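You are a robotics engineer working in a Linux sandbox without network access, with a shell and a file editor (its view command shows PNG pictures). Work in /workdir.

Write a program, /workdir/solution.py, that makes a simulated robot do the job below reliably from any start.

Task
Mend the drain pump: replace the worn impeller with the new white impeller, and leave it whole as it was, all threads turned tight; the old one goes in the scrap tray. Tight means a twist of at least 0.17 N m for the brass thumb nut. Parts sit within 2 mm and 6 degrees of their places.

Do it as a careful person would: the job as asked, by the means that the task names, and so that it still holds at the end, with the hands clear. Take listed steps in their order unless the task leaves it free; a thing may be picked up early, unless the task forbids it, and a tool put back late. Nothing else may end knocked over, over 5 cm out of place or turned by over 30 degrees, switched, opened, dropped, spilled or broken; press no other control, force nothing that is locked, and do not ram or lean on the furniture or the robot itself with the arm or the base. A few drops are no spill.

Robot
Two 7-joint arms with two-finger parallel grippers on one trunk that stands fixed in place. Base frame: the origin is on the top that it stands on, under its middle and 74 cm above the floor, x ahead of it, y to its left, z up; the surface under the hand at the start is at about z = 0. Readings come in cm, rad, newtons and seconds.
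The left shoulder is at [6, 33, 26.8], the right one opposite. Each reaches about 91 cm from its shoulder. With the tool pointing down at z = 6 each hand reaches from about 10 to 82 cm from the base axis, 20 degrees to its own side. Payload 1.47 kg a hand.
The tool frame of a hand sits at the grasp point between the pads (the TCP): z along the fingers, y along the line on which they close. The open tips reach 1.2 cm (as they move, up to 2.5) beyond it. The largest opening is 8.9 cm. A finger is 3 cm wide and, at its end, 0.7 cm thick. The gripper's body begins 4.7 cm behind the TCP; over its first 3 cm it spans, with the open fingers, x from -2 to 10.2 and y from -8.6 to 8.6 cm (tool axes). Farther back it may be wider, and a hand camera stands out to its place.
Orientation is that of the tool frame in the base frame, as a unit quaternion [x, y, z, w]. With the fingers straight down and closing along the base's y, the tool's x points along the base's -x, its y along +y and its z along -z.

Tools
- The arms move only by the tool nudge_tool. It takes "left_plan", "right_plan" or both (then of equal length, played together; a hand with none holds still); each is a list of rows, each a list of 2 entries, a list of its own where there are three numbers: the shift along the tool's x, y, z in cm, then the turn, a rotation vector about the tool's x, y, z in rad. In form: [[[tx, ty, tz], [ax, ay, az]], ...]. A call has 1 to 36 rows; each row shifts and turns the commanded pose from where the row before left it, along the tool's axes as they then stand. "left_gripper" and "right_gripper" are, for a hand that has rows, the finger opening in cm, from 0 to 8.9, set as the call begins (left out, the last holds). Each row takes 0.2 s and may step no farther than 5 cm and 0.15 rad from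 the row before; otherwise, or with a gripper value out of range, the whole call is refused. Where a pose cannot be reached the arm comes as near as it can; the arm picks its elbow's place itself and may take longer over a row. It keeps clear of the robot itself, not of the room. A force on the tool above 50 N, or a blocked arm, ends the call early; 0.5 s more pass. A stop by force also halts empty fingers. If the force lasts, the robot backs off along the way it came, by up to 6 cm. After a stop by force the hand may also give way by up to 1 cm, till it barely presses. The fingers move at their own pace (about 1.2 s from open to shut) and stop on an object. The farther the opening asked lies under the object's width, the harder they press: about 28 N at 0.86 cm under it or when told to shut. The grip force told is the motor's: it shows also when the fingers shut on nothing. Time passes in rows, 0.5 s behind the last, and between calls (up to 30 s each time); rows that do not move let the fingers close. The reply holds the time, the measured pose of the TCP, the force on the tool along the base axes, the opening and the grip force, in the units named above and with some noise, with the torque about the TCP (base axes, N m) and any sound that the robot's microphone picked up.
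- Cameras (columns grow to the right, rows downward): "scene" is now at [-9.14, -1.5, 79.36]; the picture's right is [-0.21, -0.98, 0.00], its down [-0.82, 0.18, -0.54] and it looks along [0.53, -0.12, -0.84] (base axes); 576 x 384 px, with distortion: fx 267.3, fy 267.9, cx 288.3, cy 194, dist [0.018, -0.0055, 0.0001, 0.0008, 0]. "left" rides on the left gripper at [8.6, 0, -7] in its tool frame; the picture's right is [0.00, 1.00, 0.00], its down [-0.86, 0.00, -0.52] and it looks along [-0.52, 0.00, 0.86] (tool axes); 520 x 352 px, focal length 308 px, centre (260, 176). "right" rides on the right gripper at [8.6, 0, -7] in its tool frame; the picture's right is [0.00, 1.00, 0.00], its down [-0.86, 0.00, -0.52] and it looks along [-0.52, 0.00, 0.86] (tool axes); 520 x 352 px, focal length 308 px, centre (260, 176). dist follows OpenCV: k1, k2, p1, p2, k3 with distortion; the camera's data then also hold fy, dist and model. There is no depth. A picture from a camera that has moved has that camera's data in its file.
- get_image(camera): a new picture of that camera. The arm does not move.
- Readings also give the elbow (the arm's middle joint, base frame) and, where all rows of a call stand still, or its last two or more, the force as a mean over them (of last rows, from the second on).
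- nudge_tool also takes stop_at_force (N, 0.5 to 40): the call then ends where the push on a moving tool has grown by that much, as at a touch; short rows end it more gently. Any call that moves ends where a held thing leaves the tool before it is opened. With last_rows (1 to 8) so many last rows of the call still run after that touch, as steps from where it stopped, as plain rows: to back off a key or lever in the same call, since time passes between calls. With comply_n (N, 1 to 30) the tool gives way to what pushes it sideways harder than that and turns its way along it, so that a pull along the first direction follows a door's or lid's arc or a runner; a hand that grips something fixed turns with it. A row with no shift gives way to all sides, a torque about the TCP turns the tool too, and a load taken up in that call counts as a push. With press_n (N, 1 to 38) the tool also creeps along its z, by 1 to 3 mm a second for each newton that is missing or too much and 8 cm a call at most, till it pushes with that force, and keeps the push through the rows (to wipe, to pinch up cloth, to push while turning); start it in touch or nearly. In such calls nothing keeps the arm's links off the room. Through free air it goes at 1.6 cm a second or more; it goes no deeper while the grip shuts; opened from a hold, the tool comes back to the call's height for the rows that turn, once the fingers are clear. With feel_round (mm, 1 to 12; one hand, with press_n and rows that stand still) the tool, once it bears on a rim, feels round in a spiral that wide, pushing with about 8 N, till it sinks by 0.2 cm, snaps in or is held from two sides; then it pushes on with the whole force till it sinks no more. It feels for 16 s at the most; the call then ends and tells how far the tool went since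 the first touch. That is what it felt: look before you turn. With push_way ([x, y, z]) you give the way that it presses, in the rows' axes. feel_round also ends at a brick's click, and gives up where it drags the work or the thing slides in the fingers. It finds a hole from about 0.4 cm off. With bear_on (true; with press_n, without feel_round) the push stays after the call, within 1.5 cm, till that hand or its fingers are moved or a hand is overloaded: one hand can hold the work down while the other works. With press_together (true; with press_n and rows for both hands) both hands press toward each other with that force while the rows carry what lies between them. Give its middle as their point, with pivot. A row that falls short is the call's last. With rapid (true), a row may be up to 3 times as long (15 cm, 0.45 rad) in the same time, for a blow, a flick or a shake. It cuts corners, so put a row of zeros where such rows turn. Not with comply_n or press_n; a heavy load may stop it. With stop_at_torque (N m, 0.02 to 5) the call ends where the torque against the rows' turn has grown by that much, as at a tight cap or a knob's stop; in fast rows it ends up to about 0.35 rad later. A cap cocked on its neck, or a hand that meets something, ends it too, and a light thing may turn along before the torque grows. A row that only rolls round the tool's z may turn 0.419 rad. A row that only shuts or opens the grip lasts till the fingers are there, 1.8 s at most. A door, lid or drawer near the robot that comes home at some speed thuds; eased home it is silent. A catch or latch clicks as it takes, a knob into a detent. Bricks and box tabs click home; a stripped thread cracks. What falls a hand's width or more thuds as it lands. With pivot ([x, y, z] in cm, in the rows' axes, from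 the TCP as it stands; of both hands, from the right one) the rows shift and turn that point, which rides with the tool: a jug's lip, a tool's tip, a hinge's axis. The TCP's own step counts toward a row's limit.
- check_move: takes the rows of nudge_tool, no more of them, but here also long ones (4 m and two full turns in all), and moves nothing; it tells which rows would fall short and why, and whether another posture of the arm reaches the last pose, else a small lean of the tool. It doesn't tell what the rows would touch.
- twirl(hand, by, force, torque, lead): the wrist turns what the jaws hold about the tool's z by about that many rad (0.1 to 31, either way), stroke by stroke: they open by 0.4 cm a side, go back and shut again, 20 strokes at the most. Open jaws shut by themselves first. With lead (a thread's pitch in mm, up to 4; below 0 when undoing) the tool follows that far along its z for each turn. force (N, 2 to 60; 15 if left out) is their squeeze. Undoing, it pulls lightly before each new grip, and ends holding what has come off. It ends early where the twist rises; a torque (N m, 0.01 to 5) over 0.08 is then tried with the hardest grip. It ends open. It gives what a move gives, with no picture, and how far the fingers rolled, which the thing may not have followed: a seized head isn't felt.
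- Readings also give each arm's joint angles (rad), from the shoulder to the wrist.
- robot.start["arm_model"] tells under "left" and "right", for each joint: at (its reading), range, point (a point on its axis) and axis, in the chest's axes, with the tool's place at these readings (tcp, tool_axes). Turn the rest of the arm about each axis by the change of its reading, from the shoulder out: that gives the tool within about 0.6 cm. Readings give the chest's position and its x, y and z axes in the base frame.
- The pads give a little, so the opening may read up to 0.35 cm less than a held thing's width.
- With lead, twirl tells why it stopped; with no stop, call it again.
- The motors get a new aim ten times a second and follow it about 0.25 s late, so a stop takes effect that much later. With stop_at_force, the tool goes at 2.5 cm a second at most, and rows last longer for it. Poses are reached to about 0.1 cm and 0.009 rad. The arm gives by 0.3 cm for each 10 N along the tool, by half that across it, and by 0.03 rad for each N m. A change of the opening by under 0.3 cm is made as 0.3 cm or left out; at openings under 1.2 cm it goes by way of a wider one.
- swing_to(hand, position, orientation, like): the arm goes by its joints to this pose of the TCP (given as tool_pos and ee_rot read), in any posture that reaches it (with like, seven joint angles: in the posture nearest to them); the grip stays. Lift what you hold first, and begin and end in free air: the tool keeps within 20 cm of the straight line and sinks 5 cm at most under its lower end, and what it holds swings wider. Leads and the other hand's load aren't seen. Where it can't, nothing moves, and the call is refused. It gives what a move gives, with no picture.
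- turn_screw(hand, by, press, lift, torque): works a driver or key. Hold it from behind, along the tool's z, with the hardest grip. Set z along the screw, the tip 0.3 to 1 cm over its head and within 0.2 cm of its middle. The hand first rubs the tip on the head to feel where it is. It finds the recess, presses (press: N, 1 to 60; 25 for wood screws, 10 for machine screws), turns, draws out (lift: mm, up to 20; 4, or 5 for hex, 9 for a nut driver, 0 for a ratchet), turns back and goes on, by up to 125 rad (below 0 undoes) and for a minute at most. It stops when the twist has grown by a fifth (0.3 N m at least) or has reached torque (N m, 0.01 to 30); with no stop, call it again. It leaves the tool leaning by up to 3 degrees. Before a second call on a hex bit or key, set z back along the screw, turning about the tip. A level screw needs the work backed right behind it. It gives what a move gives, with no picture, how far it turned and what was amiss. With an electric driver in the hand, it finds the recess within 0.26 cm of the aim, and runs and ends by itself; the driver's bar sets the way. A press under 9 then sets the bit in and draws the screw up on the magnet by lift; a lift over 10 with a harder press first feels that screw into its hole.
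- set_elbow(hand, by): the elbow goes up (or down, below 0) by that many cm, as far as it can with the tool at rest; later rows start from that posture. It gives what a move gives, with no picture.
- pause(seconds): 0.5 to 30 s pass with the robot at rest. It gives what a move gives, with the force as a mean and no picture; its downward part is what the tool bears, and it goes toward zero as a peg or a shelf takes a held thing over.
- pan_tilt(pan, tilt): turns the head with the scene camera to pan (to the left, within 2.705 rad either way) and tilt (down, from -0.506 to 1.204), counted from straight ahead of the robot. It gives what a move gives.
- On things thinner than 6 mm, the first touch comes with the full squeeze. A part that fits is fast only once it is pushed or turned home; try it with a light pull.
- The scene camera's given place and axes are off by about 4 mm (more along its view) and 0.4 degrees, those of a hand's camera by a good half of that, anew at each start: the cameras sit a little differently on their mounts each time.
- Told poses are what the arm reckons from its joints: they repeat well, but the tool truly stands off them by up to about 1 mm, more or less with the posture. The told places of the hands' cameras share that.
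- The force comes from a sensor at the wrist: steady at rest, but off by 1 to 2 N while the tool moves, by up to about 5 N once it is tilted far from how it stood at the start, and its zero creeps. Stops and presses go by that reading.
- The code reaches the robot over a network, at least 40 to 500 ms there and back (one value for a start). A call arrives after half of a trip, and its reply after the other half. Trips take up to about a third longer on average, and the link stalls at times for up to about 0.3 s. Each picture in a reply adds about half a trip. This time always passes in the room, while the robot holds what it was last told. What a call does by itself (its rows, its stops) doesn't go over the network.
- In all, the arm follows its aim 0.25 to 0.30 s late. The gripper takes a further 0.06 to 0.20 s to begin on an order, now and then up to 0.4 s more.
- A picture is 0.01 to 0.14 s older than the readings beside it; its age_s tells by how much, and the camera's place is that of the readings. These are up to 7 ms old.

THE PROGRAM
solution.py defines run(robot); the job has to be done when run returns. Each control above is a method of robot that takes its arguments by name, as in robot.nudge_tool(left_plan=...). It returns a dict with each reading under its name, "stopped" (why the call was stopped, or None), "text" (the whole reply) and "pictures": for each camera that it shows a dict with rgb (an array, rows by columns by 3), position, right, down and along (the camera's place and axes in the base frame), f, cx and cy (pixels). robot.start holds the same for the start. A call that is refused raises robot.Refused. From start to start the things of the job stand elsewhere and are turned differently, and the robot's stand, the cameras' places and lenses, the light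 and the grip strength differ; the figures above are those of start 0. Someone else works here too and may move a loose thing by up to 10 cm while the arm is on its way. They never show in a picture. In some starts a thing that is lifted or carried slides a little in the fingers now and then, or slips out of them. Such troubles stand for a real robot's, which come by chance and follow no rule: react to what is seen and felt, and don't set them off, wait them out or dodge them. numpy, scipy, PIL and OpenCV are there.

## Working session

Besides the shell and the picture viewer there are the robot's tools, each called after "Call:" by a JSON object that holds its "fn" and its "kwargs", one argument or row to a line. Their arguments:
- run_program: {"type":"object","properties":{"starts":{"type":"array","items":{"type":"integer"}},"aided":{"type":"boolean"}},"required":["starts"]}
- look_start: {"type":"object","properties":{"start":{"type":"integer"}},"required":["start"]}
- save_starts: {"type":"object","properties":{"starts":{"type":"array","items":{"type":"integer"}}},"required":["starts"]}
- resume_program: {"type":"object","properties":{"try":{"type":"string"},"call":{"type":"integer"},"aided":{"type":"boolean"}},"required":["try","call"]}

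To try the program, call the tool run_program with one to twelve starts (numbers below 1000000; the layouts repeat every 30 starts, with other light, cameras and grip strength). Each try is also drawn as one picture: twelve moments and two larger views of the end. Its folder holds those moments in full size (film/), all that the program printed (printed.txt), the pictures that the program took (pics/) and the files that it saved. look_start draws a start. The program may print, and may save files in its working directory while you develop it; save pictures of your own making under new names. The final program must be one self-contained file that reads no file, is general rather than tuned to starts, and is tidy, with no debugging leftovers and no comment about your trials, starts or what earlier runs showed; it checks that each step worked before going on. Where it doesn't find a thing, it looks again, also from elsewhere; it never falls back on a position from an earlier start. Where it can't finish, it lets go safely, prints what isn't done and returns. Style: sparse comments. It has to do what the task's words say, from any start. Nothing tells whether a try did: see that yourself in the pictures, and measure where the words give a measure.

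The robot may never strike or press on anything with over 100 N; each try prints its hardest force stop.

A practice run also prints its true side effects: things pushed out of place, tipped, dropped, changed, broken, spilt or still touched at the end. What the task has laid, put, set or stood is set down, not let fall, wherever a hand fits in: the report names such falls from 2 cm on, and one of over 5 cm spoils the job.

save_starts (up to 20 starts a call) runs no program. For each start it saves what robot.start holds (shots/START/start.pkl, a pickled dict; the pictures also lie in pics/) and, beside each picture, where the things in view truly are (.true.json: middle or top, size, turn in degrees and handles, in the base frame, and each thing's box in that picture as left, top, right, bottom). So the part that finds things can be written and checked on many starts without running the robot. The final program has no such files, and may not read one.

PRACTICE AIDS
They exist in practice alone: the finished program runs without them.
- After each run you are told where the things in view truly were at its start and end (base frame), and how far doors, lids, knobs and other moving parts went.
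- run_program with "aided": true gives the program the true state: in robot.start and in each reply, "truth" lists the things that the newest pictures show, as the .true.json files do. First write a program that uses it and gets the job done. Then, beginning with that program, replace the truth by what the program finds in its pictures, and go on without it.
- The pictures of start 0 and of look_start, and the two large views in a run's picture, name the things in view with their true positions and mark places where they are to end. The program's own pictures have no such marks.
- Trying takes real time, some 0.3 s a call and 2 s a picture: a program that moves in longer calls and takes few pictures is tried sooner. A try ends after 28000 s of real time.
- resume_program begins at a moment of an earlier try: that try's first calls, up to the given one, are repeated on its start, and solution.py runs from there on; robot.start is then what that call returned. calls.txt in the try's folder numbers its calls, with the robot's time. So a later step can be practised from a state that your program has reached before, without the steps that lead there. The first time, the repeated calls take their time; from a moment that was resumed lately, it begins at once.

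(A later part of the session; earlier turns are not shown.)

```bash
cd /workdir && ls && wc -l src/*.py && cat build.sh && awk 'length>120{print FILENAME": "FNR": "length}' src/[a-d]*.py
```

```text
__pycache__
build.sh
dev
old
pics
runs
shots
solution.py
src
start0
v
  290 src/a_geometry.py
  270 src/b_vision.py
  310 src/c_hand.py
  713 src/d_job.py
  102 src/z_debug.py
 1685 total
#!/bin/sh
cd /workdir; cat src/a_geometry.py src/b_vision.py src/c_hand.py src/d_job.py > solution.py
[ "$1" = clean ] || cat src/z_debug.py >> solution.py
python -m py_compile solution.py && wc -l solution.py
src/d_job.py: 28: 121
src/d_job.py: 66: 123
src/d_job.py: 255: 121
src/d_job.py: 429: 122
```

```bash
cd /workdir && cat src/a_geometry.py src/b_vision.py
```

```text
"""Replace the drain pump's worn impeller. Lengths are in cm, angles in rad, poses are 4 x 4 matrices."""
from collections import Counter
from functools import lru_cache
from itertools import islice, product

import cv2
import numpy as np
from numpy.linalg import inv, norm
from scipy.ndimage import binary_fill_holes, distance_transform_edt
from scipy.spatial import cKDTree
from scipy.spatial.transform import Rotation

X, Y, Z = np.eye(3)
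DOWN = np.diag([-1.0, 1.0, -1.0])
TURN = 2 * np.pi


class Mishap(Exception):
    """A step went wrong and may be tried again."""


# Poses

def rot(vector):
    return cv2.Rodrigues(np.asarray(vector, float))[0]


def rotvec(R):
    return Rotation.from_matrix(R).as_rotvec()


def swing(a, b):
    """The shortest turn that takes the direction a to b."""
    axis = np.cross(a, b)
    return axis / (norm(axis) + 1e-9) * np.arctan2(norm(axis), a @ b)


def wrap(angle, period=TURN):
    return (angle + period / 2) % period - period / 2


def pose(p=(0, 0, 0), R=np.eye(3)):
    T = np.eye(4)
    T[:3, :3], T[:3, 3] = R, p
    return T


def upright(p, yaw=0.0):
    return pose(p, rot(Z * yaw))


def tool(p, yaw, lean=(0, 0, 0)):
    return pose(p, rot(Z * yaw) @ DOWN @ rot(lean))


def yaw_and_lean(T):
    q = Rotation.from_matrix(T[:3, :3] @ DOWN).as_quat()
    yaw = 2 * np.arctan2(q[2], q[3])
    return yaw, rotvec(DOWN @ rot(-Z * yaw) @ T[:3, :3])


def nudged(T, shift, turn=(0, 0, 0)):
    return pose(T[:3, 3] + shift, rot(turn) @ T[:3, :3])


def raised(T, dz):
    return nudged(T, Z * dz)


def backed(T, by):
    return T @ pose(-Z * by)


def difference(A, B):
    return B[:3, 3] - A[:3, 3], rotvec(B[:3, :3] @ A[:3, :3].T)


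def distance(A, B):
    return norm(B[:3, 3] - A[:3, 3])


def tilt(T):
    return np.arccos(np.clip(T[2, 2], -1, 1))


def slant(T):
    """How far a tool leans from pointing straight down."""
    return np.pi - tilt(T)


def move(T, P):
    return np.asarray(P) @ T[:3, :3].T + T[:3, 3]


def between(A, B, step):
    shift, turn = difference(A, B)
    n = int(max(norm(shift) / step, norm(turn) / min(0.14, step / 8))) + 1
    return [nudged(A, shift * i / n, turn * i / n) for i in range(1, n + 1)]


def sphere(n):
    """n directions, spread evenly."""
    z, angle = np.linspace(-1, 1, n), np.arange(n) * np.pi * (3 - np.sqrt(5))
    return np.c_[np.sqrt(1 - z * z) * np.cos(angle), np.sqrt(1 - z * z) * np.sin(angle), z]


# Shapes

SKIN, FAR = 0.01, 999.0


def line(a, b, gap):
    length = norm(b - a)
    n = max(0, int(length / gap - 0.3))
    return a + (np.arange(n)[:, None] + 1) / (n + 1) * (b - a), np.tile((b - a) / length, (n, 1))


class Rod:
    """A solid cylinder from a to b; ends names the rims that show as edges."""

    def __init__(self, a, b, r, ends=(0, 1)):
        self.a, self.r, self.ends = np.array(a, float), r, ends
        self.h = norm(b - self.a)
        self.w = (b - self.a) / self.h
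        self.u = np.cross(Y, self.w)
        self.v = np.cross(self.w, self.u)
        self.axes = np.c_[self.u, self.v, self.w]
        self.corners = np.vstack([self.rim(h, 24)[0] for h in (0, self.h)])

    def rim(self, h, n):
        t = (np.arange(n)[:, None] + 0.5) * TURN / n
        return (self.a + h * self.w + self.r * (np.cos(t) * self.u + np.sin(t) * self.v),
                np.cos(t) * self.v - np.sin(t) * self.u)

    def edges(self, eye, gap):
        out = [self.rim(end * self.h, max(10, int(TURN * self.r / gap))) for end in self.ends]
        du, dv, _ = (eye - self.a) @ self.axes
        if np.hypot(du, dv) > 1.05 * self.r:
            for side in (-1, 1):
                t = np.arctan2(dv, du) + side * np.arccos(self.r / np.hypot(du, dv))
                p = self.a + self.r * (np.cos(t) * self.u + np.sin(t) * self.v)
                out.append(line(p, p + self.h * self.w, gap))
        return out

    def holds(self, P):
        q = (P - self.a) @ self.axes
        return (np.hypot(q[:, 0], q[:, 1]) < self.r + SKIN) & (abs(q[:, 2] - self.h / 2) < self.h / 2 + SKIN)

    def span(self, P, D):
        p, d = (P - self.a) @ self.axes, D @ self.axes
        a = (d[:, :2] ** 2).sum(1) + 1e-12
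        b = (p[:, :2] * d[:, :2]).sum(1)
        root = np.sqrt(np.maximum(b * b - a * ((p[:, :2] ** 2).sum(1) - (self.r - SKIN) ** 2), 0))
        t = (np.array([[SKIN], [self.h - SKIN]]) - p[:, 2]) / (d[:, 2] + 1e-12)
        return np.maximum((-b - root) / a, t.min(0)), np.minimum((-b + root) / a, t.max(0))

    def surface(self, gap):
        heights = np.linspace(0, self.h, int(self.h / gap) + 2)
        return np.vstack([self.rim(h, int(TURN * self.r / gap) + 6)[0] for h in heights])


class Box:
    """A solid box between two corners."""

    def __init__(self, a, b):
        self.lo, self.hi = np.minimum(a, b), np.maximum(a, b)
        self.corners = np.array([np.where([i & 1, i & 2, i & 4], self.hi, self.lo) for i in range(8)], float)

    def edges(self, eye, gap):
        return [line(self.corners[i], self.corners[i | b], gap) for i in range(8) for b in (1, 2, 4) if not i & b]

    def holds(self, P):
        return ((P > self.lo - SKIN) & (P < self.hi + SKIN)).all(1)

    def span(self, P, D):
        t = (np.array([self.lo + SKIN, self.hi - SKIN])[:, None] - P) / (D + 1e-12)
        return t.min(0).max(1), t.max(0).min(1)

    def surface(self, gap):
        P = np.stack(np.meshgrid(*[np.linspace(a, b, int((b - a) / gap) + 2) for a, b in zip(self.lo, self.hi)]), -1)
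        return P[(np.isclose(P, self.lo) | np.isclose(P, self.hi)).any(-1)]


def post(r, z0, z1, y=0.0, ends=(0, 1)):
    return Rod((0, y, z0), (0, y, z1), r, ends)


def slab(x, y, z0, z1):
    return Box((-x / 2, -y / 2, z0), (x / 2, y / 2, z1))


def ring(r, z, y=0.0):
    return post(r, z, z + 1, y).rim(0, max(12, int(r * 32)))


class Shape:
    """Solids with their origin at the foot, and further circles that show on them from above and from below."""

    def __init__(self, solids, rings=(), under=(), gap=0.25):
        self.solids, self.rings, self.under, self.gap = solids, rings, under, gap
        self.corners = np.vstack([s.corners for s in solids])
        self.cuts = np.cumsum([len(s.corners) for s in solids])[:-1]
        self.height = self.corners[:, 2].max()

    def surface(self, gap):
        return np.vstack([solid.surface(gap) for solid in self.solids])

    def holds(self, P):
        return any(solid.holds(P).any() for solid in self.solids)

    def hides(self, P, eye):
        out = np.zeros(len(P), bool)
        for solid in self.solids:
            t0, t1 = solid.span(P, eye - P)
            out |= np.minimum(t1, 1) > np.maximum(t0, 0) + 1e-5
        return out

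    def depth(self, eye, D):
        spans = [solid.span(eye[None], D) for solid in self.solids]
        return np.min([np.where(t1 > np.maximum(t0, 0), t0, FAR) for t0, t1 in spans], 0)

    def edges(self, eye):
        """Points on the edges that can be seen from the eye, and the edges' directions there."""
        pieces = [(*e, np.full(len(e[0]), k)) for k, s in enumerate(self.solids) for e in s.edges(eye, self.gap)]
        pieces += [(*e, np.full(len(e[0]), -1)) for e in (self.rings if eye[2] > self.height / 2 else self.under)]
        P, D, owner = (np.concatenate(column) for column in zip(*pieces))
        seen = ~self.hides(P, eye)
        for k, solid in enumerate(self.solids):
            seen &= ~(solid.holds(P) & (owner != k) & (owner >= 0))
        return P[seen], D[seen]


STUDS = (5.4, -5.4)
STUD_TOP, SHAFT_TOP, PLATE_TOP, TRAY_FLOOR = 14.09, 8.5, 6.8, 0.35

NUT = Shape([post(0.78, 0, 0.47, ends=(0,)), post(1.25, 0.47, 1.44, ends=())],
            [ring(1.25, 0.47), ring(0.3, 1.5), ring(1.185, 1.5)],
            [ring(0.38, 0), ring(0.8, 0.36), ring(1.2, 0.38), ring(1.25, 1.42)], 0.15)
LID = Shape([post(1.73, 0, 0.64, ends=(0,)), post(2.38, 0.64, 1.37), slab(2.19, 12.98, 0.64, 1.37),
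             post(1.43, 1.37, 4.4), post(1.55, 3.7, 4.2, ends=())],
            [ring(1.17, 4.4)] + [ring(0.46, 1.37, y) for y in STUDS])
HOUSING = Shape([post(2.9, 0, 2.91), post(2.2, 2.91, 5.17), slab(2.2, 13.0, 0, 0.64),
                 Rod((-2, 0, 1.42), (-5.87, 0, 1.42), 1.06, (1,)), Rod((-5.1, 0, 1.42), (-5.67, 0, 1.42), 1.14, ())]
                + [post(0.69, 0.64, 5.17, y) for y in STUDS],
                [ring(1.9, 5.17)] + [ring(0.38, 5.17, y) for y in STUDS])
IMPELLER = Shape([post(2.1, 0, 0.23), post(0.73, 0.23, 2.22), slab(0.29, 4.18, 0.23, 1.58),
                  slab(4.18, 0.29, 0.23, 1.58)], (), [ring(0.36, 0)], 0.15)
PLATE = Shape([post(4.18, 6.17, PLATE_TOP), slab(2.88, 13.24, 6.17, PLATE_TOP),
               post(0.19, PLATE_TOP, SHAFT_TOP, ends=(1,))]
              + [post(0.278, PLATE_TOP, STUD_TOP, y, (1,)) for y in STUDS],
              [ring(2.51, PLATE_TOP), ring(2.87, PLATE_TOP)])
MOTOR = Shape([slab(9.94, 11.9, 0, 1.09), slab(2.23, 16.4, 0, 0.5), slab(5.86, 9.66, 1.09, 6.1),
               Box((-4.7, -2.8, 1.09), (0, 2.8, 5.0))])
TRAY = Shape([slab(10.0, 12.0, 0, TRAY_FLOOR)] + [Box((s * x, s * y, 0), (s * 5.2, s * 6.2, 2.8))
                                                  for s in (-1, 1) for x, y in ((4.7, -6.2), (-5.2, 5.7))])
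LEAFLET = Shape([slab(19.3 * (1 - k / 12), 42.0, 26.5 * k / 12, 26.5 * (k + 1) / 12) for k in range(12)])
MAST, ARM_BASE = (Shape([post(r, 0, 45.0)]) for r in (5.5, 7.0))

# In the pump's frame: the wall behind the bench, its shelf, and the space that a part fallen on the pump may take.
WALL = Shape([Box((44, -200, 0), (99, 200, 120))])
SHELF = Box((22, -14, 56), (60, -200, 120))
HEAP = Shape([post(7.0, 0, 19.0)])


def fingertip(opening):
    """How far the tips reach beyond the TCP."""
    return np.sqrt(5.5 ** 2 - (opening / 2 - 0.9) ** 2) - 2.98


def fingers(opening):
    end, w = fingertip(opening), opening / 2
    return Shape([box for s in (-1, 1) for box in (
        Box((-1.6, s * (w - 0.03), end), (1.6, s * (w + 0.85), end - 2.0)),
        Box((-1.6, s * (w - 0.03), end - 1.5), (1.6, s * (w + 1.5), end - 6.0)),
        Box((-1.7, s * (w + 0.2), end - 3.9), (2.1, s * (w + 2.6), end - 7.0)),
        Box((-1.7, s * (w + 0.2), end - 4.9), (2.1, s * (w + 5.0), end - 8.0)))])


def gripper(opening):
    """The fingers, the gripper's body with its camera, and the wrist."""
    return Shape(fingers(opening).solids + [
        Box((-2.4, -5.1, -4.5), (2.9, 5.1, -8)), Box((-3.4, -4.8, -8), (3.4, 4.8, -15)),
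        Box((-5.8, -1.8, -7.7), (-3, 1.8, -11.6)), Box((3, -1.5, -6), (10.7, 1.5, -12.5)),
        Box((-4, -4, -15), (4, 4, -30))])


@lru_cache(None)
def gripper_points(opening):
    return gripper(opening).surface(1.2)


# Vision

# Log ratios of red and blue to green, and log brightness, all relative to the table's wood.
COLOURS = {
    'wood': lambda r, b, light: (abs(r) < 0.1) & (abs(b) < 0.15) & (light > -0.6),
    'other': lambda r, b, light: ~COLOURS['wood'](r, b, light),
    'blue': lambda r, b, light: (r < -0.33) & (b > 0.55),
    'red': lambda r, b, light: (r > 0.3) & (b > -0.1),
    'brass': lambda r, b, light: (r < 0.45) & ((b < -0.3) | (b + r < -0.15)),
    'glare': lambda r, b, light: (r < -0.08) & (r > -0.4) & (b < 0.6) & (light > 0.25),
    'pale': lambda r, b, light: (r < 0.0) & (r > -0.36) & (b > 0.13) & (b < 0.6) & (light > -1.4),
    'white': lambda r, b, light: (r < 0.0) & (r > -0.36) & (b > 0.13) & (b < 0.6) & (light > -0.33),
    'brown': lambda r, b, light: (abs(r) < 0.2) & (b > -0.25) & (b < 0.25),
}


def grown(mask, pixels):
    return cv2.dilate(mask.astype(np.uint8), np.ones((2 * pixels + 1,) * 2, np.uint8)) > 0


def shrunk(mask, pixels):
    return ~grown(~mask, pixels)


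def blur(image, sigma):
    return cv2.GaussianBlur(image.astype(np.float32), (0, 0), sigma)


def blobs(mask, least=12):
    n, labels, stats, _ = cv2.connectedComponentsWithStats(mask.astype(np.uint8))
    order = np.argsort(-stats[1:, cv2.CC_STAT_AREA])[:25] + 1
    return [labels == k for k in order if stats[k, cv2.CC_STAT_AREA] >= least]


def hulls(masks, size):
    out = np.zeros(size, np.uint8)
    for mask in masks:
        cv2.fillConvexPoly(out, cv2.convexHull(cv2.findNonZero(mask.astype(np.uint8))), 1)
    return out > 0


def middle(mask):
    m = cv2.moments(mask.astype(np.uint8), True)
    return np.array([m['m10'], m['m01']]) / max(m['m00'], 1)


class View:
    """A picture with its camera. screens are the (shape, pose) pairs that ride in front of the lens."""

    def __init__(self, picture):
        rgb = np.asarray(picture['rgb'])
        self.size = rgb.shape[:2]
        self.f = np.array([picture['f'], picture.get('fy', picture['f'])])
        self.c = np.array([picture['cx'], picture['cy']]) - 0.5
        self.k = picture.get('dist', (0, 0))[:2]
        self.camera = pose(picture['position'], np.c_[picture['right'], picture['down'], picture['along']])
        self.tool, self.screens = None, []
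        self.tone = blur(rgb, 0.7)
        red, green, blue = np.log(self.tone + 6).transpose(2, 0, 1)
        self.chroma = np.stack([red - green, blue - green, green])
        woody = (abs(self.chroma[0] - 0.28) < 0.18) & (abs(self.chroma[1] + 0.53) < 0.25) & (green > 4.2)
        wood = np.median(self.chroma[:, woody], 1) if woody.mean() > 0.03 else np.array([0.26, -0.44, 4.95])
        self.chroma -= wood[:, None, None]

    def mask(self, colour):
        mask = COLOURS[colour](*self.chroma)
        if colour == 'brass':
            sides = grown(shrunk(mask, 1), 1)
            for glare in blobs(self.mask('glare')):
                if np.count_nonzero(grown(glare, 5) & sides) > 0.02 * np.count_nonzero(glare):
                    mask |= grown(glare, 1)
        elif colour == 'brown':  # it differs from the wood only by its fine detail
            detail = blur(abs(self.chroma[2] - blur(self.chroma[2], 1.5)), 1.5)
            rough = binary_fill_holes(mask & (detail > max(0.008, 3 * np.percentile(detail, 25))))
            mask &= grown(shrunk(rough, 3), 2)
        elif colour == 'white':
            mask = shrunk(grown(mask, 3), 3) & self.mask('pale')
        elif colour == 'red':
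            mask = hulls(blobs(mask), self.size)
        return mask

    def project(self, P):
        q = (P - self.camera[:3, 3]) @ self.camera[:3, :3]
        n = q[..., :2] / np.maximum(q[..., 2:], 0.5)
        r2 = np.minimum((n * n).sum(-1, keepdims=True), 3)
        return self.c + self.f * n * (1 + r2 * (self.k[0] + r2 * self.k[1]))

    def rays(self, uv):
        d = (uv - self.c) / self.f
        r2 = (d * d).sum(-1, keepdims=True)
        return np.concatenate([d / (1 + r2 * (self.k[0] + r2 * self.k[1])), r2 * 0 + 1], -1) @ self.camera[:3, :3].T

    def ground(self, uv, z=0.0):
        d = self.rays(uv)
        return self.camera[:3, 3] + d * (z - self.camera[2, 3]) / min(d[2], -1e-3)

    def inside(self, uv):
        return ((uv > 3) & (uv < np.array(self.size[::-1]) - 4)).all(-1)

    def sample(self, mask, P):
        """The mask's values where the points show."""
        uv = self.project(P)
        column, row = np.moveaxis(np.where(self.inside(uv)[..., None], uv, 0).round().astype(int), -1, 0)
        return mask[row, column] & self.inside(uv) & ((P - self.camera[:3, 3]) @ self.camera[:3, 2] > 1)

    def specks(self, mask, radius):
        """The mask without the blobs that are too large for a thing of that radius on or near the table."""
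        _, labels, stats, centres = cv2.connectedComponentsWithStats(mask.astype(np.uint8))
        ranges = np.array([norm(self.ground(uv, 15.0) - self.camera[:3, 3]) for uv in centres])
        return mask & (stats[:, cv2.CC_STAT_AREA] * ranges ** 2 < 5 * (self.f[0] * radius) ** 2)[labels]

    def silhouette(self, *items):
        mask = np.zeros(self.size, np.uint8)
        for shape, T in items:
            uv = np.clip(self.project(move(T, shape.corners)), -4000, 4000)
            for corners in np.split(np.round(uv * 16).astype(np.int32), shape.cuts):
                cv2.fillConvexPoly(mask, cv2.convexHull(corners), 1, shift=4)
        return mask.view(bool)

    def unhidden(self, others=(), margin=1):
        return ~grown(self.silhouette(*self.screens, *others), margin)

    def share(self, colour, shape, T, others=()):
        """How much of the shape's visible area has that colour."""
        row, column = np.nonzero(self.silhouette((shape, T)) & self.unhidden())
        row, column = row[::len(row) // 1500 + 1], column[::len(row) // 1500 + 1]
        D = self.rays(np.c_[column, row])
        depths = [s.depth(move(inv(S), self.camera[:3, 3]), D @ S[:3, :3]) for s, S in ((shape, T), *others)]
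        seen = (np.argmin(depths, 0) == 0) & (depths[0] < FAR)
        return np.count_nonzero(self.mask(colour)[row, column][seen]) / (np.count_nonzero(seen) + 20)

    def outline(self, shape, T, others=()):
        """The shape's visible edge points, with their pixels and the normals there."""
        eye = self.camera[:3, 3]
        P, D = shape.edges(move(inv(T), eye))
        W = move(T, P)
        uv = self.project(W)
        along = self.project(move(T, P + 0.01 * D)) - uv
        length = norm(along, axis=1)
        keep = self.inside(uv) & (length > 0.015)
        for other, S in (*self.screens, *others):
            keep &= ~other.hides(move(inv(S), W), move(inv(S), eye))
        return P[keep], uv[keep], (along[keep] / length[keep, None])[:, ::-1] * [1, -1]

    def find_edges(self, uv, normal, reach):
        """How far along each normal the likeliest edge lies, and how strong it is.

        Over a long reach the outline is shifted as a whole."""
        if not len(uv):
            return np.zeros(0), np.zeros(0)
        s = np.arange(-reach - 1.5, reach + 1.6, 0.5)
        across = (uv[:, None] + s[:, None] * normal[:, None]).astype(np.float32)
        along = (normal[:, None, ::-1] * [1, -1]).astype(np.float32)
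        profile = np.mean([cv2.remap(self.tone, across + k * along, None, cv2.INTER_LINEAR,
                                     borderMode=cv2.BORDER_REPLICATE) for k in (-1, 0, 1)], 0)
        slope = norm(profile[:, 2:] - profile[:, :-2], axis=2)
        s, inner = s[2:-2], slope[:, 1:-1]
        row = np.arange(len(uv))
        strength = inner / (profile[:, 2:-2].mean(2) + 30)
        if reach > 5:
            grid = np.mgrid[-reach:reach + 1, -reach:reach + 1].reshape(2, -1).T
            shifts = grid[norm(grid, axis=1) <= reach] @ normal.T
            index = np.round((shifts - s[0]) * 2).astype(int)
            best = (strength / (strength + 0.08))[row, index].sum(1).argmax()
            return shifts[best], strength[row, index[best]]
        strength *= (inner >= slope[:, :-2]) & (inner > slope[:, 2:])
        best = (strength / (strength + 0.08) * np.exp(-(s / reach) ** 2)).argmax(1)
        a, b, c = (slope[row, best + k] for k in range(3))
        return s[best] + np.clip(0.25 * (a - c) / np.minimum(a - 2 * b + c, -1e-6), -0.25, 0.25), strength[row, best]


def adjust(scene, spread, reaches=(8, 4, 3, 2, 1.5, 1.5)):
    """Fit the numbers x of scene(x), a list of (view, shape, pose, others), to the edges in the pictures.

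    Returns x and the share of the outline that lies on an edge."""
    stiffness = np.asarray(spread, float) ** -2
    x = np.zeros(len(spread))
    for reach in reaches:
        marks = []
        for view, shape, T, others in scene(x):
            P, uv, normal = view.outline(shape, T, others)
            shift, strength = view.find_edges(uv, normal, reach)
            marks.append((P, uv + shift[:, None] * normal, normal, strength))

        def misses(at):
            return np.concatenate([((view.project(move(T, P)) - uv) * normal).sum(1)
                                   for (view, _, T, _), (P, uv, normal, _) in zip(scene(at), marks)])

        trust = np.concatenate([mark[3] for mark in marks]) ** 2
        trust /= trust + 0.05 ** 2
        first = misses(x)
        J = np.array([(misses(x + e * 1e-4) - first) * 1e4 for e in np.eye(len(x))]).T
        step = np.zeros(len(x))
        for _ in range(5):
            w = trust / (1 + ((first + J @ step) / (0.3 * reach)) ** 2) ** 2
            step = -np.linalg.solve(J.T @ (w[:, None] * J) + np.diag(stiffness), J.T @ (w * first) + x * stiffness)
        x = x + step
    return x, (trust * np.exp(-((first + J @ step) / 0.9) ** 2)).sum() / (len(trust) + 5)


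def refine(views, shape, T, spread, others=(), axes=np.eye(3)):
    """Fit one shape's pose to the edges; spread is how far it may shift along and turn about the axes."""
    centre = pose(Z * shape.height / 2)

    def placed(x):
        return nudged(T @ centre, axes @ x[:3], axes @ x[3:]) @ inv(centre)

    x, score = adjust(lambda x: [(view, shape, placed(x), others) for view in views], spread)
    return placed(x), score


def overlap(shape, T, evidence):
    """How well the shape's silhouettes match the blobs of evidence, a list of (view, blob, pixels that count)."""
    both, either = 0, 1
    for view, blob, free in evidence:
        own = view.silhouette((shape, T)) & free
        both, either = both + np.count_nonzero(own & blob), either + np.count_nonzero(own | blob)
    return both / either


def climb(merit, T, steps, rounds=4):
    """Improve a pose by steps, each a shift and a turn, that are halved from round to round."""
    best = merit(T)
    for size in 0.5 ** np.arange(rounds):
        for _ in range(12):
            tries = [nudged(T, s * np.array(shift), s * np.array(turn)) for shift, turn in steps for s in (size, -size)]
            merits = [merit(A) for A in tries]
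            if max(merits) <= best:
                break
            best, T = max(merits), tries[int(np.argmax(merits))]
    return best, T


def match_blobs(view, shape, mask, free, height=0.0, least=0.5):
    """Upright poses at that height in which the shape's silhouette fits a blob of the mask; the best first."""
    found, level = [], height + shape.height / 2
    radius = norm(shape.corners[:, :2], axis=1).max()
    steps = [(X * radius / 8, 0 * Z), (Y * radius / 8, 0 * Z), (0 * Z, Z * 0.12)]
    for blob in blobs(mask & free):
        target, evidence, tries = view.ground(middle(blob), level), [(view, blob, free)], []
        for yaw in np.arange(-4, 4) * np.pi / 8:
            T = upright([*target[:2], height], yaw)
            own = view.silhouette((shape, T)) & free
            if least / 1.3 < np.count_nonzero(blob) / (np.count_nonzero(own) + 1) < 2:
                tries.append(nudged(T, target - view.ground(middle(own), level)))
        tries.sort(key=lambda A: -overlap(shape, A, evidence))
        found += [climb(lambda A: overlap(shape, A, evidence), T, steps) for T in tries[:2]]
    return sorted((f for f in found if f[0] > least), key=lambda f: -f[0])


def match_freely(part, seed, evidence):
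    """Poses near the seed, turned any way, in which the part's silhouettes fit the evidence."""
    attitudes = [[rot(Z * heading) @ rot(Y * tip) @ rot(Z * spin)
                  for heading in np.linspace(0, TURN, max(1, round(12 * np.sin(tip))), endpoint=False)
                  for spin in np.arange(0, max(part.period - 0.1, 0.1), np.pi / 6)] for tip in np.linspace(0, np.pi, 7)]
    steps = [(axis * part.radius / 6, 0 * Z) for axis in (X, Y, Z)] + [(0 * Z, axis * 0.2) for axis in (X, Y, Z)]
    foot, fits = pose(-part.centre), []

    def merit(C):
        return overlap(part.shape, C @ foot, evidence)

    for count in (1, 2):
        starts = [C for group in attitudes for C in sorted((pose(seed, R) for R in group), key=merit)[-count:]]
        fits = sorted(fits[:2] + [climb(merit, C, steps, 3) for C in starts], key=lambda fit: -fit[0])
        best = fits[0][1]
        seed = best[:3, 3]
    turns = [X * np.pi, Y * np.pi] + [Z * spin for spin in np.arange(np.pi / 2, part.period - 0.1, np.pi / 2)]
    return [C @ foot for _, C in fits[:12] + [climb(merit, best @ pose(R=rot(turn)), steps, 3) for turn in turns]]
```

```bash
cd /workdir && cat src/c_hand.py; cat src/z_debug.py
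```

```text
# Things and the room

PLAY = 1.2  # the fingers open this much wider than what they are to grip


class Thing:
    """colours are those that may show on it. pose is None while it is lost; last is where it was before."""

    def __init__(self, name, shape, colours, place=None):
        self.name, self.shape, self.colours = name, shape, colours.split()
        self.pose, self.last, self.seated = place, None, False

    def lose(self, last):
        self.pose, self.last, self.seated = None, last[:3, 3], False


class Part(Thing):
    """A part of the pump: seat is its place in the pump's frame; it looks the same again after a turn by period.

    bands are where it can be gripped, each as middle, width and number of closing directions round its axis.
    The usual grip is on the first, from above, with the fingertips depth past it."""
    PAD_SPOTS = [(0, 1.2, 0), (0, 0.55, 0.2)] + [(s * x, depth, cost) for s in (-1, 1)
                                                 for x, depth, cost in ((0.7, 0.5, 0.5), (1.15, 0.35, 1.0))]
    LEANS = np.array([(x, y, 0) for x in np.arange(-2, 3) * 0.33 for y in np.arange(-21, 22) * 0.05])
    DIRECTIONS = cKDTree(sphere(4000))

    def __init__(self, name, shape, colours, seat, period, bands, depth):
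        super().__init__(name, shape, colours)
        self.colour, self.seat, self.period, self.bands = self.colours[0], pose(seat), period, bands
        self.band, self.width, _ = bands[0]
        self.reach, self.opening = self.band[2] - depth + fingertip(self.width), self.width + PLAY
        self.points = shape.surface(0.6)
        self.centre = self.points.mean(0)
        self.radius = norm(self.points - self.centre, axis=1).max()
        self.rests, self.rest_tilts = self.topple()

    def topple(self):
        """For each direction that may point down as the part is let go: the one that then ends up pointing down,
        and the greatest tilt at rest that it or its neighbours lead to."""
        D = self.DIRECTIONS.data
        heights, near = ((self.shape.corners - self.centre) @ D.T).max(0), self.DIRECTIONS.query(D, 19)[1]
        downhill = near[np.arange(len(D)), heights[near].argmin(1)]
        for _ in range(7):
            downhill = downhill[downhill]
        return D[downhill], np.arccos(-D[downhill, 2])[near].max(1)

    def settled(self, T):
        """The pose turned about the part's centre into the way it would come to rest."""
        down = T[:3, :3] @ self.rests[self.DIRECTIONS.query(-T[2, :3])[1]]
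        return nudged(T @ pose(self.centre), 0 * Z, swing(down, -Z)) @ pose(-self.centre)

    def grips(self, T):
        """The usual grips, each as tool pose, width and cost."""
        turns = 8 if self.shape is NUT else 4
        return [(T @ tool(Z * self.reach, TURN * k / turns), self.width, 0) for k in range(turns)]

    def closings(self, T):
        """The lines along which the fingers may close on the part, each as point, direction, width and cost."""
        axis, height, level = T[:3, 2], self.shape.height, np.cross(T[:3, 2], Z)
        out = [(Z * height / 2, y, height, 6.0) for y in (axis, -axis)]
        for point, width, turns in self.bands:
            first = level / norm(level) if turns > 4 and norm(level) > 0.1 else T[:3, 1]
            out += [(point, rot(axis * TURN * k / turns) @ first, width, 0.0) for k in range(turns)]
        return [closing for closing in out if abs(closing[1][2]) < 0.55]

    def pinches(self, T):
        """Grips for a part that has fallen over or stands in a tight place; dearer the less they can right it."""
        out = []
        for point, y, width, extra in self.closings(T):
            shut, opened, x = gripper(width + 0.3), gripper(width + PLAY), np.cross(Z, y) / norm(y[:2])
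            frame = pose(move(T, point), np.c_[x, y, np.cross(x, y)])
            for lean in np.arange(-7, 8) * 0.15:
                for aside, depth, cost in self.PAD_SPOTS:
                    grip = frame @ pose(R=rot(Y * lean)) @ pose((aside, 0, depth - fingertip(width)))
                    held = inv(grip) @ T
                    if (move(grip, shut.corners)[:, 2].min() > 0.12
                            and not any(body.holds(move(held, self.points)) for body in (shut, opened))):
                        out.append((grip, width, cost + extra + self.stance(held, width)[0]))
        return out

    def stance(self, held, width):
        """How to put the held part down so that it ends nearest to upright: cost, the tool's lean and its height."""
        leans = np.vstack([swing(-held[:3, 2], Z), self.LEANS])
        down = Rotation.from_rotvec(leans).inv().apply(Z)
        own = down @ held[:3, :3]
        tips, body = (s.corners @ down.T for s in (fingers(width), gripper(width + PLAY)))
        foot = (move(held, self.shape.corners) @ down.T).max(0)
        height = np.maximum(foot, tips.max(0))
        fall = height - down @ move(held, self.centre) - self.centre[2]
        cost = (4 * self.rest_tilts[self.DIRECTIONS.query(own)[1]] + 2 * np.arccos(np.clip(-own[:, 2], -1, 1))
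                + 2 * (height - foot) + 0.7 * np.maximum(fall, 0) + 0.5 * norm(leans, axis=1) ** 2
                + 50 * (body[len(tips):].max(0) > height - 0.8))
        best = cost.argmin()
        return cost[best], leans[best], height[best]


class Room:
    """Maps of how high and how low the things over the table reach, with margins around and above them."""
    CELL, CORNER, SIZE = 0.25, np.array([-20.0, -85.0]), (680, 440)

    def __init__(self, items, around, above):
        solids = [move(T, solid.corners) for shape, T in items for solid in shape.solids]
        disc = cv2.getStructuringElement(cv2.MORPH_ELLIPSE, (2 * int(round(around / self.CELL)) + 1,) * 2)

        def farthest(way, empty):
            heights = np.full(self.SIZE, empty, np.float32)
            for P in sorted(solids, key=lambda P: (way * P[:, 2]).max()):
                cv2.fillConvexPoly(heights, cv2.convexHull(self.cells(P)), float((way * P[:, 2]).max() + above))
            return way * cv2.dilate(heights, disc)

        self.top, self.bottom = farthest(1, 0), farthest(-1, -FAR)

    def cells(self, P):
        cells = np.round((P[:, :2] - self.CORNER) / self.CELL)
        return np.clip(cells, 0, np.array(self.SIZE[::-1]) - 1).astype(np.int32)

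    def ground(self):
        """The map's cells as points."""
        row, column = np.indices(self.SIZE)
        return np.dstack([self.CORNER[0] + column * self.CELL, self.CORNER[1] + row * self.CELL, self.top])

    def clearance(self, P, floor=0.0):
        column, row = self.cells(P).T
        return (P[:, 2] - np.maximum(self.top[row, column], floor)).min()

    def admits(self, P):
        """Whether all the points lie in free air, which may be under an overhang."""
        (column, row), z = self.cells(P).T, P[:, 2]
        return ((z > self.top[row, column] - 0.05) | (z > 0) & (z < self.bottom[row, column])).all()


# An arm

class Hand:
    """aim is the pose last commanded, pose the one measured; pump is the pump's pose as this arm reckons it.

    held is the load's pose in the tool frame; sure tells whether the last look bore it out."""

    def __init__(self, robot, name):
        self.robot, self.name = robot, name
        self.side = 1 if name == 'left' else -1
        self.base = np.array([6.0, 33.0 * self.side])
        self.pump = self.load = self.held = None
        self.sure = False
        self.read(robot.start)
        self.resync()
        self.mount = inv(self.pose) @ View(robot.start['pictures'][name]).camera

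    def read(self, reply):
        self.pose = pose(reply[self.name + '_tool_pos'], Rotation.from_quat(reply[self.name + '_ee_rot']).as_matrix())
        self.width = reply[self.name + '_gripper_width']
        self.squeezing = reply[self.name + '_grasp_force'] > 5
        self.joints = reply[self.name + '_joint angles']

    def resync(self):
        self.aim, self.samples = self.pose, 0

    def call(self, control, **arguments):
        try:
            reply = getattr(self.robot, control)(**arguments)
        except self.robot.Refused:
            self.resync()
            raise Mishap(f'the {self.name} arm refused a move')
        self.read(reply)
        stopped = reply['stopped'] or ''
        if stopped or control != 'nudge_tool' or 'press_n' in arguments:
            self.resync()
        if self.load and ('left the tool' in stopped or self.width < 1.0):
            part, self.load = self.load, None
            part.lose(self.pose)
            self.resync()
            raise Mishap(f'the {part.name} slipped out of the fingers')
        return stopped

    def rows(self, path):
        steps = [inv(A) @ B for A, B in zip([self.aim, *path], path)]
        return [[step[:3, 3].tolist(), rotvec(step[:3, :3]).tolist()] for step in steps]

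    def follow(self, path, opening=None, **options):
        if opening is not None:
            options[self.name + '_gripper'] = float(opening)
        for first in range(0, len(path), 36):
            piece = path[first:first + 36]
            rows, self.aim = self.rows(piece), piece[-1]
            stopped = self.call('nudge_tool', **{self.name + '_plan': rows}, **options)
            if stopped:
                return stopped
        return ''

    def glide(self, path, opening=None):
        """Follow a path through free air. Its end shows where the commanded pose truly stands."""
        stopped = self.follow(path, opening)
        shift, turn = difference(self.aim, self.pose)
        if stopped or norm(shift) > 2.5 or norm(turn) > 0.2:
            self.resync()
            raise Mishap(f'the {self.name} arm did not get to its goal')
        self.samples = min(self.samples + 1, 5) if norm(shift) < 0.2 else 1
        self.aim = nudged(self.aim, shift / self.samples, turn / self.samples)

    def raise_elbow(self):
        """An elbow that hangs to one side winds the shoulder up to its limit as the arm stretches."""
        if abs(np.sin(self.joints[1]) * np.sin(self.joints[2])) > 0.25 and slant(self.pose) < 0.3:
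            self.call('set_elbow', hand=self.name, by=20)

    def flipped(self):
        """Whether the shoulder or the wrist has passed to its other side, as may happen with a leaning tool."""
        return self.joints[5] < 0.1 or max(abs(self.joints[2]), abs(self.joints[4])) > 1.7

    def unflip(self, radius, bearing, height):
        T = self.poses([[radius, bearing, height, bearing + np.pi, 0, 0, 0]])[0]
        self.call('swing_to', hand=self.name, position=T[:3, 3].tolist(),
                  orientation=Rotation.from_matrix(T[:3, :3]).as_quat().tolist(),
                  like=[float(-self.side * bearing), -0.3, 0, 2.0, 0, 1.5, 0])

    def go(self, T, step=2.0, opening=None):
        self.glide(between(self.aim, T, step), opening)

    def touch(self, T, force, step=0.4):
        """Move towards T and tell whether a push of that force ended the move."""
        stopped = self.follow(between(self.aim, T, step), stop_at_force=force)
        if distance(self.aim, self.pose) > 1.0:
            self.resync()
        return bool(stopped)

    def press(self, force, seconds, **options):
        self.follow([self.aim] * int(seconds / 0.2), press_n=force, **options)

    def grip(self, opening):
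        self.follow([self.aim], opening)

    def release(self):
        part, self.load = self.load, None
        part.pose = self.pose @ self.held
        self.grip(self.width + PLAY)

    def look(self):
        view = View(self.robot.get_image(camera=self.name)['pictures'][self.name])
        view.tool, view.camera = self.pose, self.pose @ self.mount
        view.screens = [(fingers(self.width), self.pose)]
        return view

    def bulk(self, opening=None):
        """Points on the gripper and its load, in the tool frame."""
        points = gripper_points(round(max(self.width, opening or 0), 1))
        return np.vstack([points, move(self.held, self.load.points)]) if self.load else points

    def polar(self, T):
        dx, dy = T[:2, 3] - self.base
        return np.hypot(dx, dy), np.arctan2(dy, dx)

    def roll(self, T):
        """The wrist's roll at that pose, counted from one end of its range."""
        return self.side * (yaw_and_lean(T)[0] - self.polar(T)[1]) % TURN

    def strain(self, T):
        """0 for a pose that the arm takes with ease, 1 at the limits of its reach or wrist."""
        wrist, roll = backed(T, 24), self.roll(T)
        radius, to_other_arm = self.polar(wrist)[0], norm(wrist[:2, 3] - self.base * [1, -1])
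        outward = T[:2, 2] @ (T[:2, 3] - self.base) / self.polar(T)[0]
        return max(0, (30 - radius) / 10, (radius - 60) / 15, (29 - to_other_arm) / 6,
                   (0.9 - roll) / 0.6, (roll - 4.8) / 0.8, (outward - 0.1) / 0.55)

    def state(self, T):
        """A pose as radius and bearing from the arm's base, height, yaw within the wrist's range, and lean."""
        radius, bearing = self.polar(T)
        return np.r_[radius, bearing, T[2, 3], bearing + self.side * self.roll(T), yaw_and_lean(T)[1]]

    def poses(self, states):
        return [tool([*self.base + s[0] * np.array([np.cos(s[1]), np.sin(s[1])]), s[2]], s[3], s[4:]) for s in states]

    @staticmethod
    def through(stops):
        states = [stops[0]]
        for a, b in zip(stops, stops[1:]):
            d = b - a
            steps = max(norm([d[0], max(a[0], b[0]) * d[1], d[2]]) / 3.5, (abs(d[3]) + norm(d[4:])) / 0.13)
            states += list(np.linspace(a, b, int(np.ceil(steps - 0.01)) + 1)[1:])
        return np.array(states)

    def route(self, T, rooms=(), pump=None, opening=None, floor=6.0):
        """Round the arm's base to T, out from under the shelf, over the first of the rooms that needs no detour."""
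        a, b = self.state(self.aim), self.state(T)
        if not self.flipped():
            wound = self.side * (self.joints[6] + np.pi - self.joints[0] - self.joints[2])
            a[3] = wound + wrap(a[3] - wound)
        if not rooms or norm((T - self.aim)[:2, 3]) < 1.5 and norm(b[3:] - a[3:]) < 0.3:
            return self.poses(self.through([a, b])[1:]) or [T]
        bulk, options = self.bulk(opening), []
        wrist = bulk[bulk[:, 2] < -29]
        for radius, share in [(99, 0)] + [(r, s) for r in (44, 37, 30) for s in (0, 0.2, 0.4)]:
            stops = a + np.outer([0, share, 1 - share, 1], b - a)
            stops[1:3, 0] = np.minimum(stops[1:3, 0], radius)
            states = self.through(stops)
            clouds = [move(A, bulk) for A in self.poses(states)]
            apart = np.maximum(abs(np.subtract.outer(*[np.arange(len(states))] * 2)) - 1, 0)
            for rank, room in enumerate(rooms):
                least = states[:, 2] - [room.clearance(P, floor) for P in clouds]
                lifted = states.copy()
                lifted[:, 2] = np.maximum(states[:, 2], (least - 2.5 * apart).max(1))
                path = self.poses(self.through([a, *lifted, b])[1:])
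                overhung = sum(SHELF.holds(move(inv(pump) @ A, wrist)).any() for A in path)
                options.append((len(path) + 6 * rank + 30 * overhung, path))
        return min(options, key=lambda option: option[0])[1]

    def can_follow(self, path):
        coarse = [path[i] for i in np.unique(np.linspace(0, len(path) - 1, 30).astype(int))]
        reply = self.robot.check_move(**{self.name + '_plan': self.rows(coarse)})
        return reply['text'].startswith('every row is in reach')



# ---- development tracing ----
import time as _time, pickle as _pickle, traceback as _tb
_DROPS = set()   # practice only: (name of the part, kind of carry) to let fall once
_NDROPS = 3
_LIMIT = 2800
_S = dict(n=0, truth={}, t=0, job=None, carries=Counter(), drop=None)
def _f(a, d=2): return np.round(np.asarray(a, float), d).tolist()
def _pose(T):
    if T is None: return None
    return f'{_f(T[:3,3])} yaw {np.degrees(np.arctan2(T[1,0],T[0,0])):.1f} tilt {np.degrees(tilt(T)):.1f}'
class _Abort(Exception): pass
class _Robot:
    def __init__(self, r): self.r = r; self.start = r.start; self.Refused = r.Refused
    def __getattr__(self, name):
        def f(**kw):
            if _S['t'] > _LIMIT: raise _Abort()
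            rep = getattr(self.r, name)(**kw); _S['n'] += 1; _S['t'] = rep.get('time_s', _S['t'])
            if 'truth' in rep: _S['truth'] = rep['truth']
            h = kw.get('hand') or ('left' if 'left_plan' in kw else 'right' if 'right_plan' in kw else None)
            o = {k: v for k, v in kw.items() if 'plan' not in k and k != 'hand'}
            if name == 'check_move':
                if not rep['text'].startswith('every'): print(f"#{_S['n']} check_move {h}", rep['text'][:300].replace('\n', ' | '))
            elif h:
                T = pose(rep[h + '_tool_pos'], Rotation.from_quat(rep[h + '_ee_rot']).as_matrix()); y, l = yaw_and_lean(T)
                std = ('time_s', 'left_', 'right_', 'chest', 'head', 'left j', 'right j')
                extra = ' | '.join(x for x in rep['text'].split('\n') if x and not x.startswith(std))
                print(f"#{_S['n']} {name[:5]} {h[0]} n{len(kw.get(h + '_plan', []))} {o or ''} t{rep['time_s']:.0f} p{rep[h + '_tool_pos']} y{y:.2f} l{_f(l[:2])} F{rep[h + '_force']} w{rep[h + '_gripper_width']} g{rep[h + '_grasp_force']} j{_f(rep[h + '_joint angles'], 1)} {extra[:400]}")
            else: print(f"#{_S['n']} {name} {o}")
            return rep
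        return f
_NAMES = {'thumb': 'nut', 'lid': 'lid', 'housing': 'housing', 'worn': 'worn', 'white': 'white', 'tray': 'tray'}
def _true(name):
    key = next((v for k, v in _NAMES.items() if k in name), '?')
    return [(t['centre'], t.get('yaw'), t.get('tilt'), t.get('foot_top_z')) for t in _S['truth'] if key in t['name'] and 'centre' in t]
_refine = refine
def refine(views, shape, T, spread, others=(), **k):
    A, s = _refine(views, shape, T, spread, others, **k)
    if len(views) == 1: print(f'     refine {s:.2f} {_pose(A)} moved {_f(difference(T, A)[0])}')
    return A, s
_adjust = adjust
def adjust(scene, spread, *a):
    x, s = _adjust(scene, spread, *a)
    if len(x) > 6: print('     adjust %.2f' % s, _f(x, 3))
    return x, s
def _trace(name):
    g = getattr(Job, name)
    def f(self, *a, **k):
        _S['job'] = self
        part = next((p for p in a if isinstance(p, Thing)), None); c0 = _time.process_time()
        if name not in ('check_hold', 'recognise', 'clues', 'identify', 'choose_grip'): print(f'== {name} {part.name if part else ""} t{_S["t"]:.0f}')
        if name in ('park', 'fit', 'scrap'):
            if (part.name, name) in _DROPS: _DROPS.remove((part.name, name)); _S['drop'] = part
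        try: r = g(self, *a, **k)
        except Mishap as e:
            if not getattr(e, 'shown', 0): print(f'!! {name}: {e}', _true(part.name) if part else ''); e.shown = 1
            raise
        cpu = f'cpu {_time.process_time() - c0:.1f}'
        if name == 'check_hold':
            h = self.hand; print('   held', h.sure, _f(h.held[:3, 3]), _f(rotvec(DOWN @ h.held[:3, :3]), 3), _pose(h.pose @ h.held), _true(h.load.name))
        if name == 'recognise': print('   recognised', part.name, _pose(part.pose), _true(part.name))
        if name == 'clues': print('   clues', part.name, _f(r, 1), _true(part.name), cpu)
        if name == 'identify': print('   identify', part.name, r, _pose(part.pose), part.seated, _true(part.name), cpu)
        if name == 'choose_grip' and r: print('   grip', self.hand.name, _f(r[0][:3, 3]), _f(np.r_[yaw_and_lean(r[0])]), r[1], cpu)
        if name in ('set_down', 'check_seat'): print('   now', _pose(part.pose), _true(part.name))
        return r
    setattr(Job, name, f)
for _n in 'survey calibrate find find_tray clues identify recognise choose_grip drag fetch unscrew check_hold park set_down scrap fit push_home tighten check_seat withdraw'.split(): _trace(_n)
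_glide = Hand.glide
def _g(self, path, opening=None):
    if _S['drop'] is not None and self.load is _S['drop'] and len(path) > 3:
        _S['drop'] = None; w = self.width
        _glide(self, path[:max(1, int(len(path) * np.random.default_rng(int(_S['t'] * 1000)).uniform(0.1, 1)))])
        part, self.load = self.load, None; print('!! PRACTICE DROP', part.name)
        self.grip(w + 1.0); self.grip(0); part.lose(self.pose)
        raise Mishap(f'the {part.name} was dropped for practice')
    return _glide(self, path, opening)
Hand.glide = _g
_look = Hand.look; _V = []
def _l(self):
    v = _look(self); j = _S['job']
    _V.append(dict(n=_S['n'], hand=self.name, tool=v.tool, camera=v.camera, width=self.width, load=self.load and self.load.name, held=self.held, things={t.name: t.pose for t in j.things}, seated=[p.name for p in j.parts if p.seated], truth=_S['truth']))
    return v
Hand.look = _l
_run = run
def run(robot):
    import io, contextlib
    buf = io.StringIO(); t0 = _time.process_time()
    carries = [(p, k) for p in ('first thumb nut', 'second thumb nut', 'lid', 'housing') for k in ('park', 'fit')] + [('worn impeller', 'scrap'), ('white impeller', 'fit')]
    rng = np.random.default_rng(int(np.asarray(next(iter(robot.start['pictures'].values()))['rgb']).sum()))
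    _DROPS.update(carries[k] for k in rng.permutation(10)[:_NDROPS])
    try:
        with contextlib.redirect_stdout(buf): _run(_Robot(robot))
    except _Abort:
        print('PRACTICE TIME LIMIT')
    except Exception:
        buf.write(_tb.format_exc()); print(_tb.format_exc()[-700:])
    text = buf.getvalue(); open('trace.txt', 'w').write(text); _pickle.dump(_V, open('views.pkl', 'wb'))
    L = [l[:150].replace('Trying again: ', '') for l in text.split('\n') if l.startswith(('Trying', 'Stopped', 'The arm'))]
    print('\n'.join(L[:8] + L[8:][-2:]))
    print('cpu %.0f' % (_time.process_time() - t0))
```

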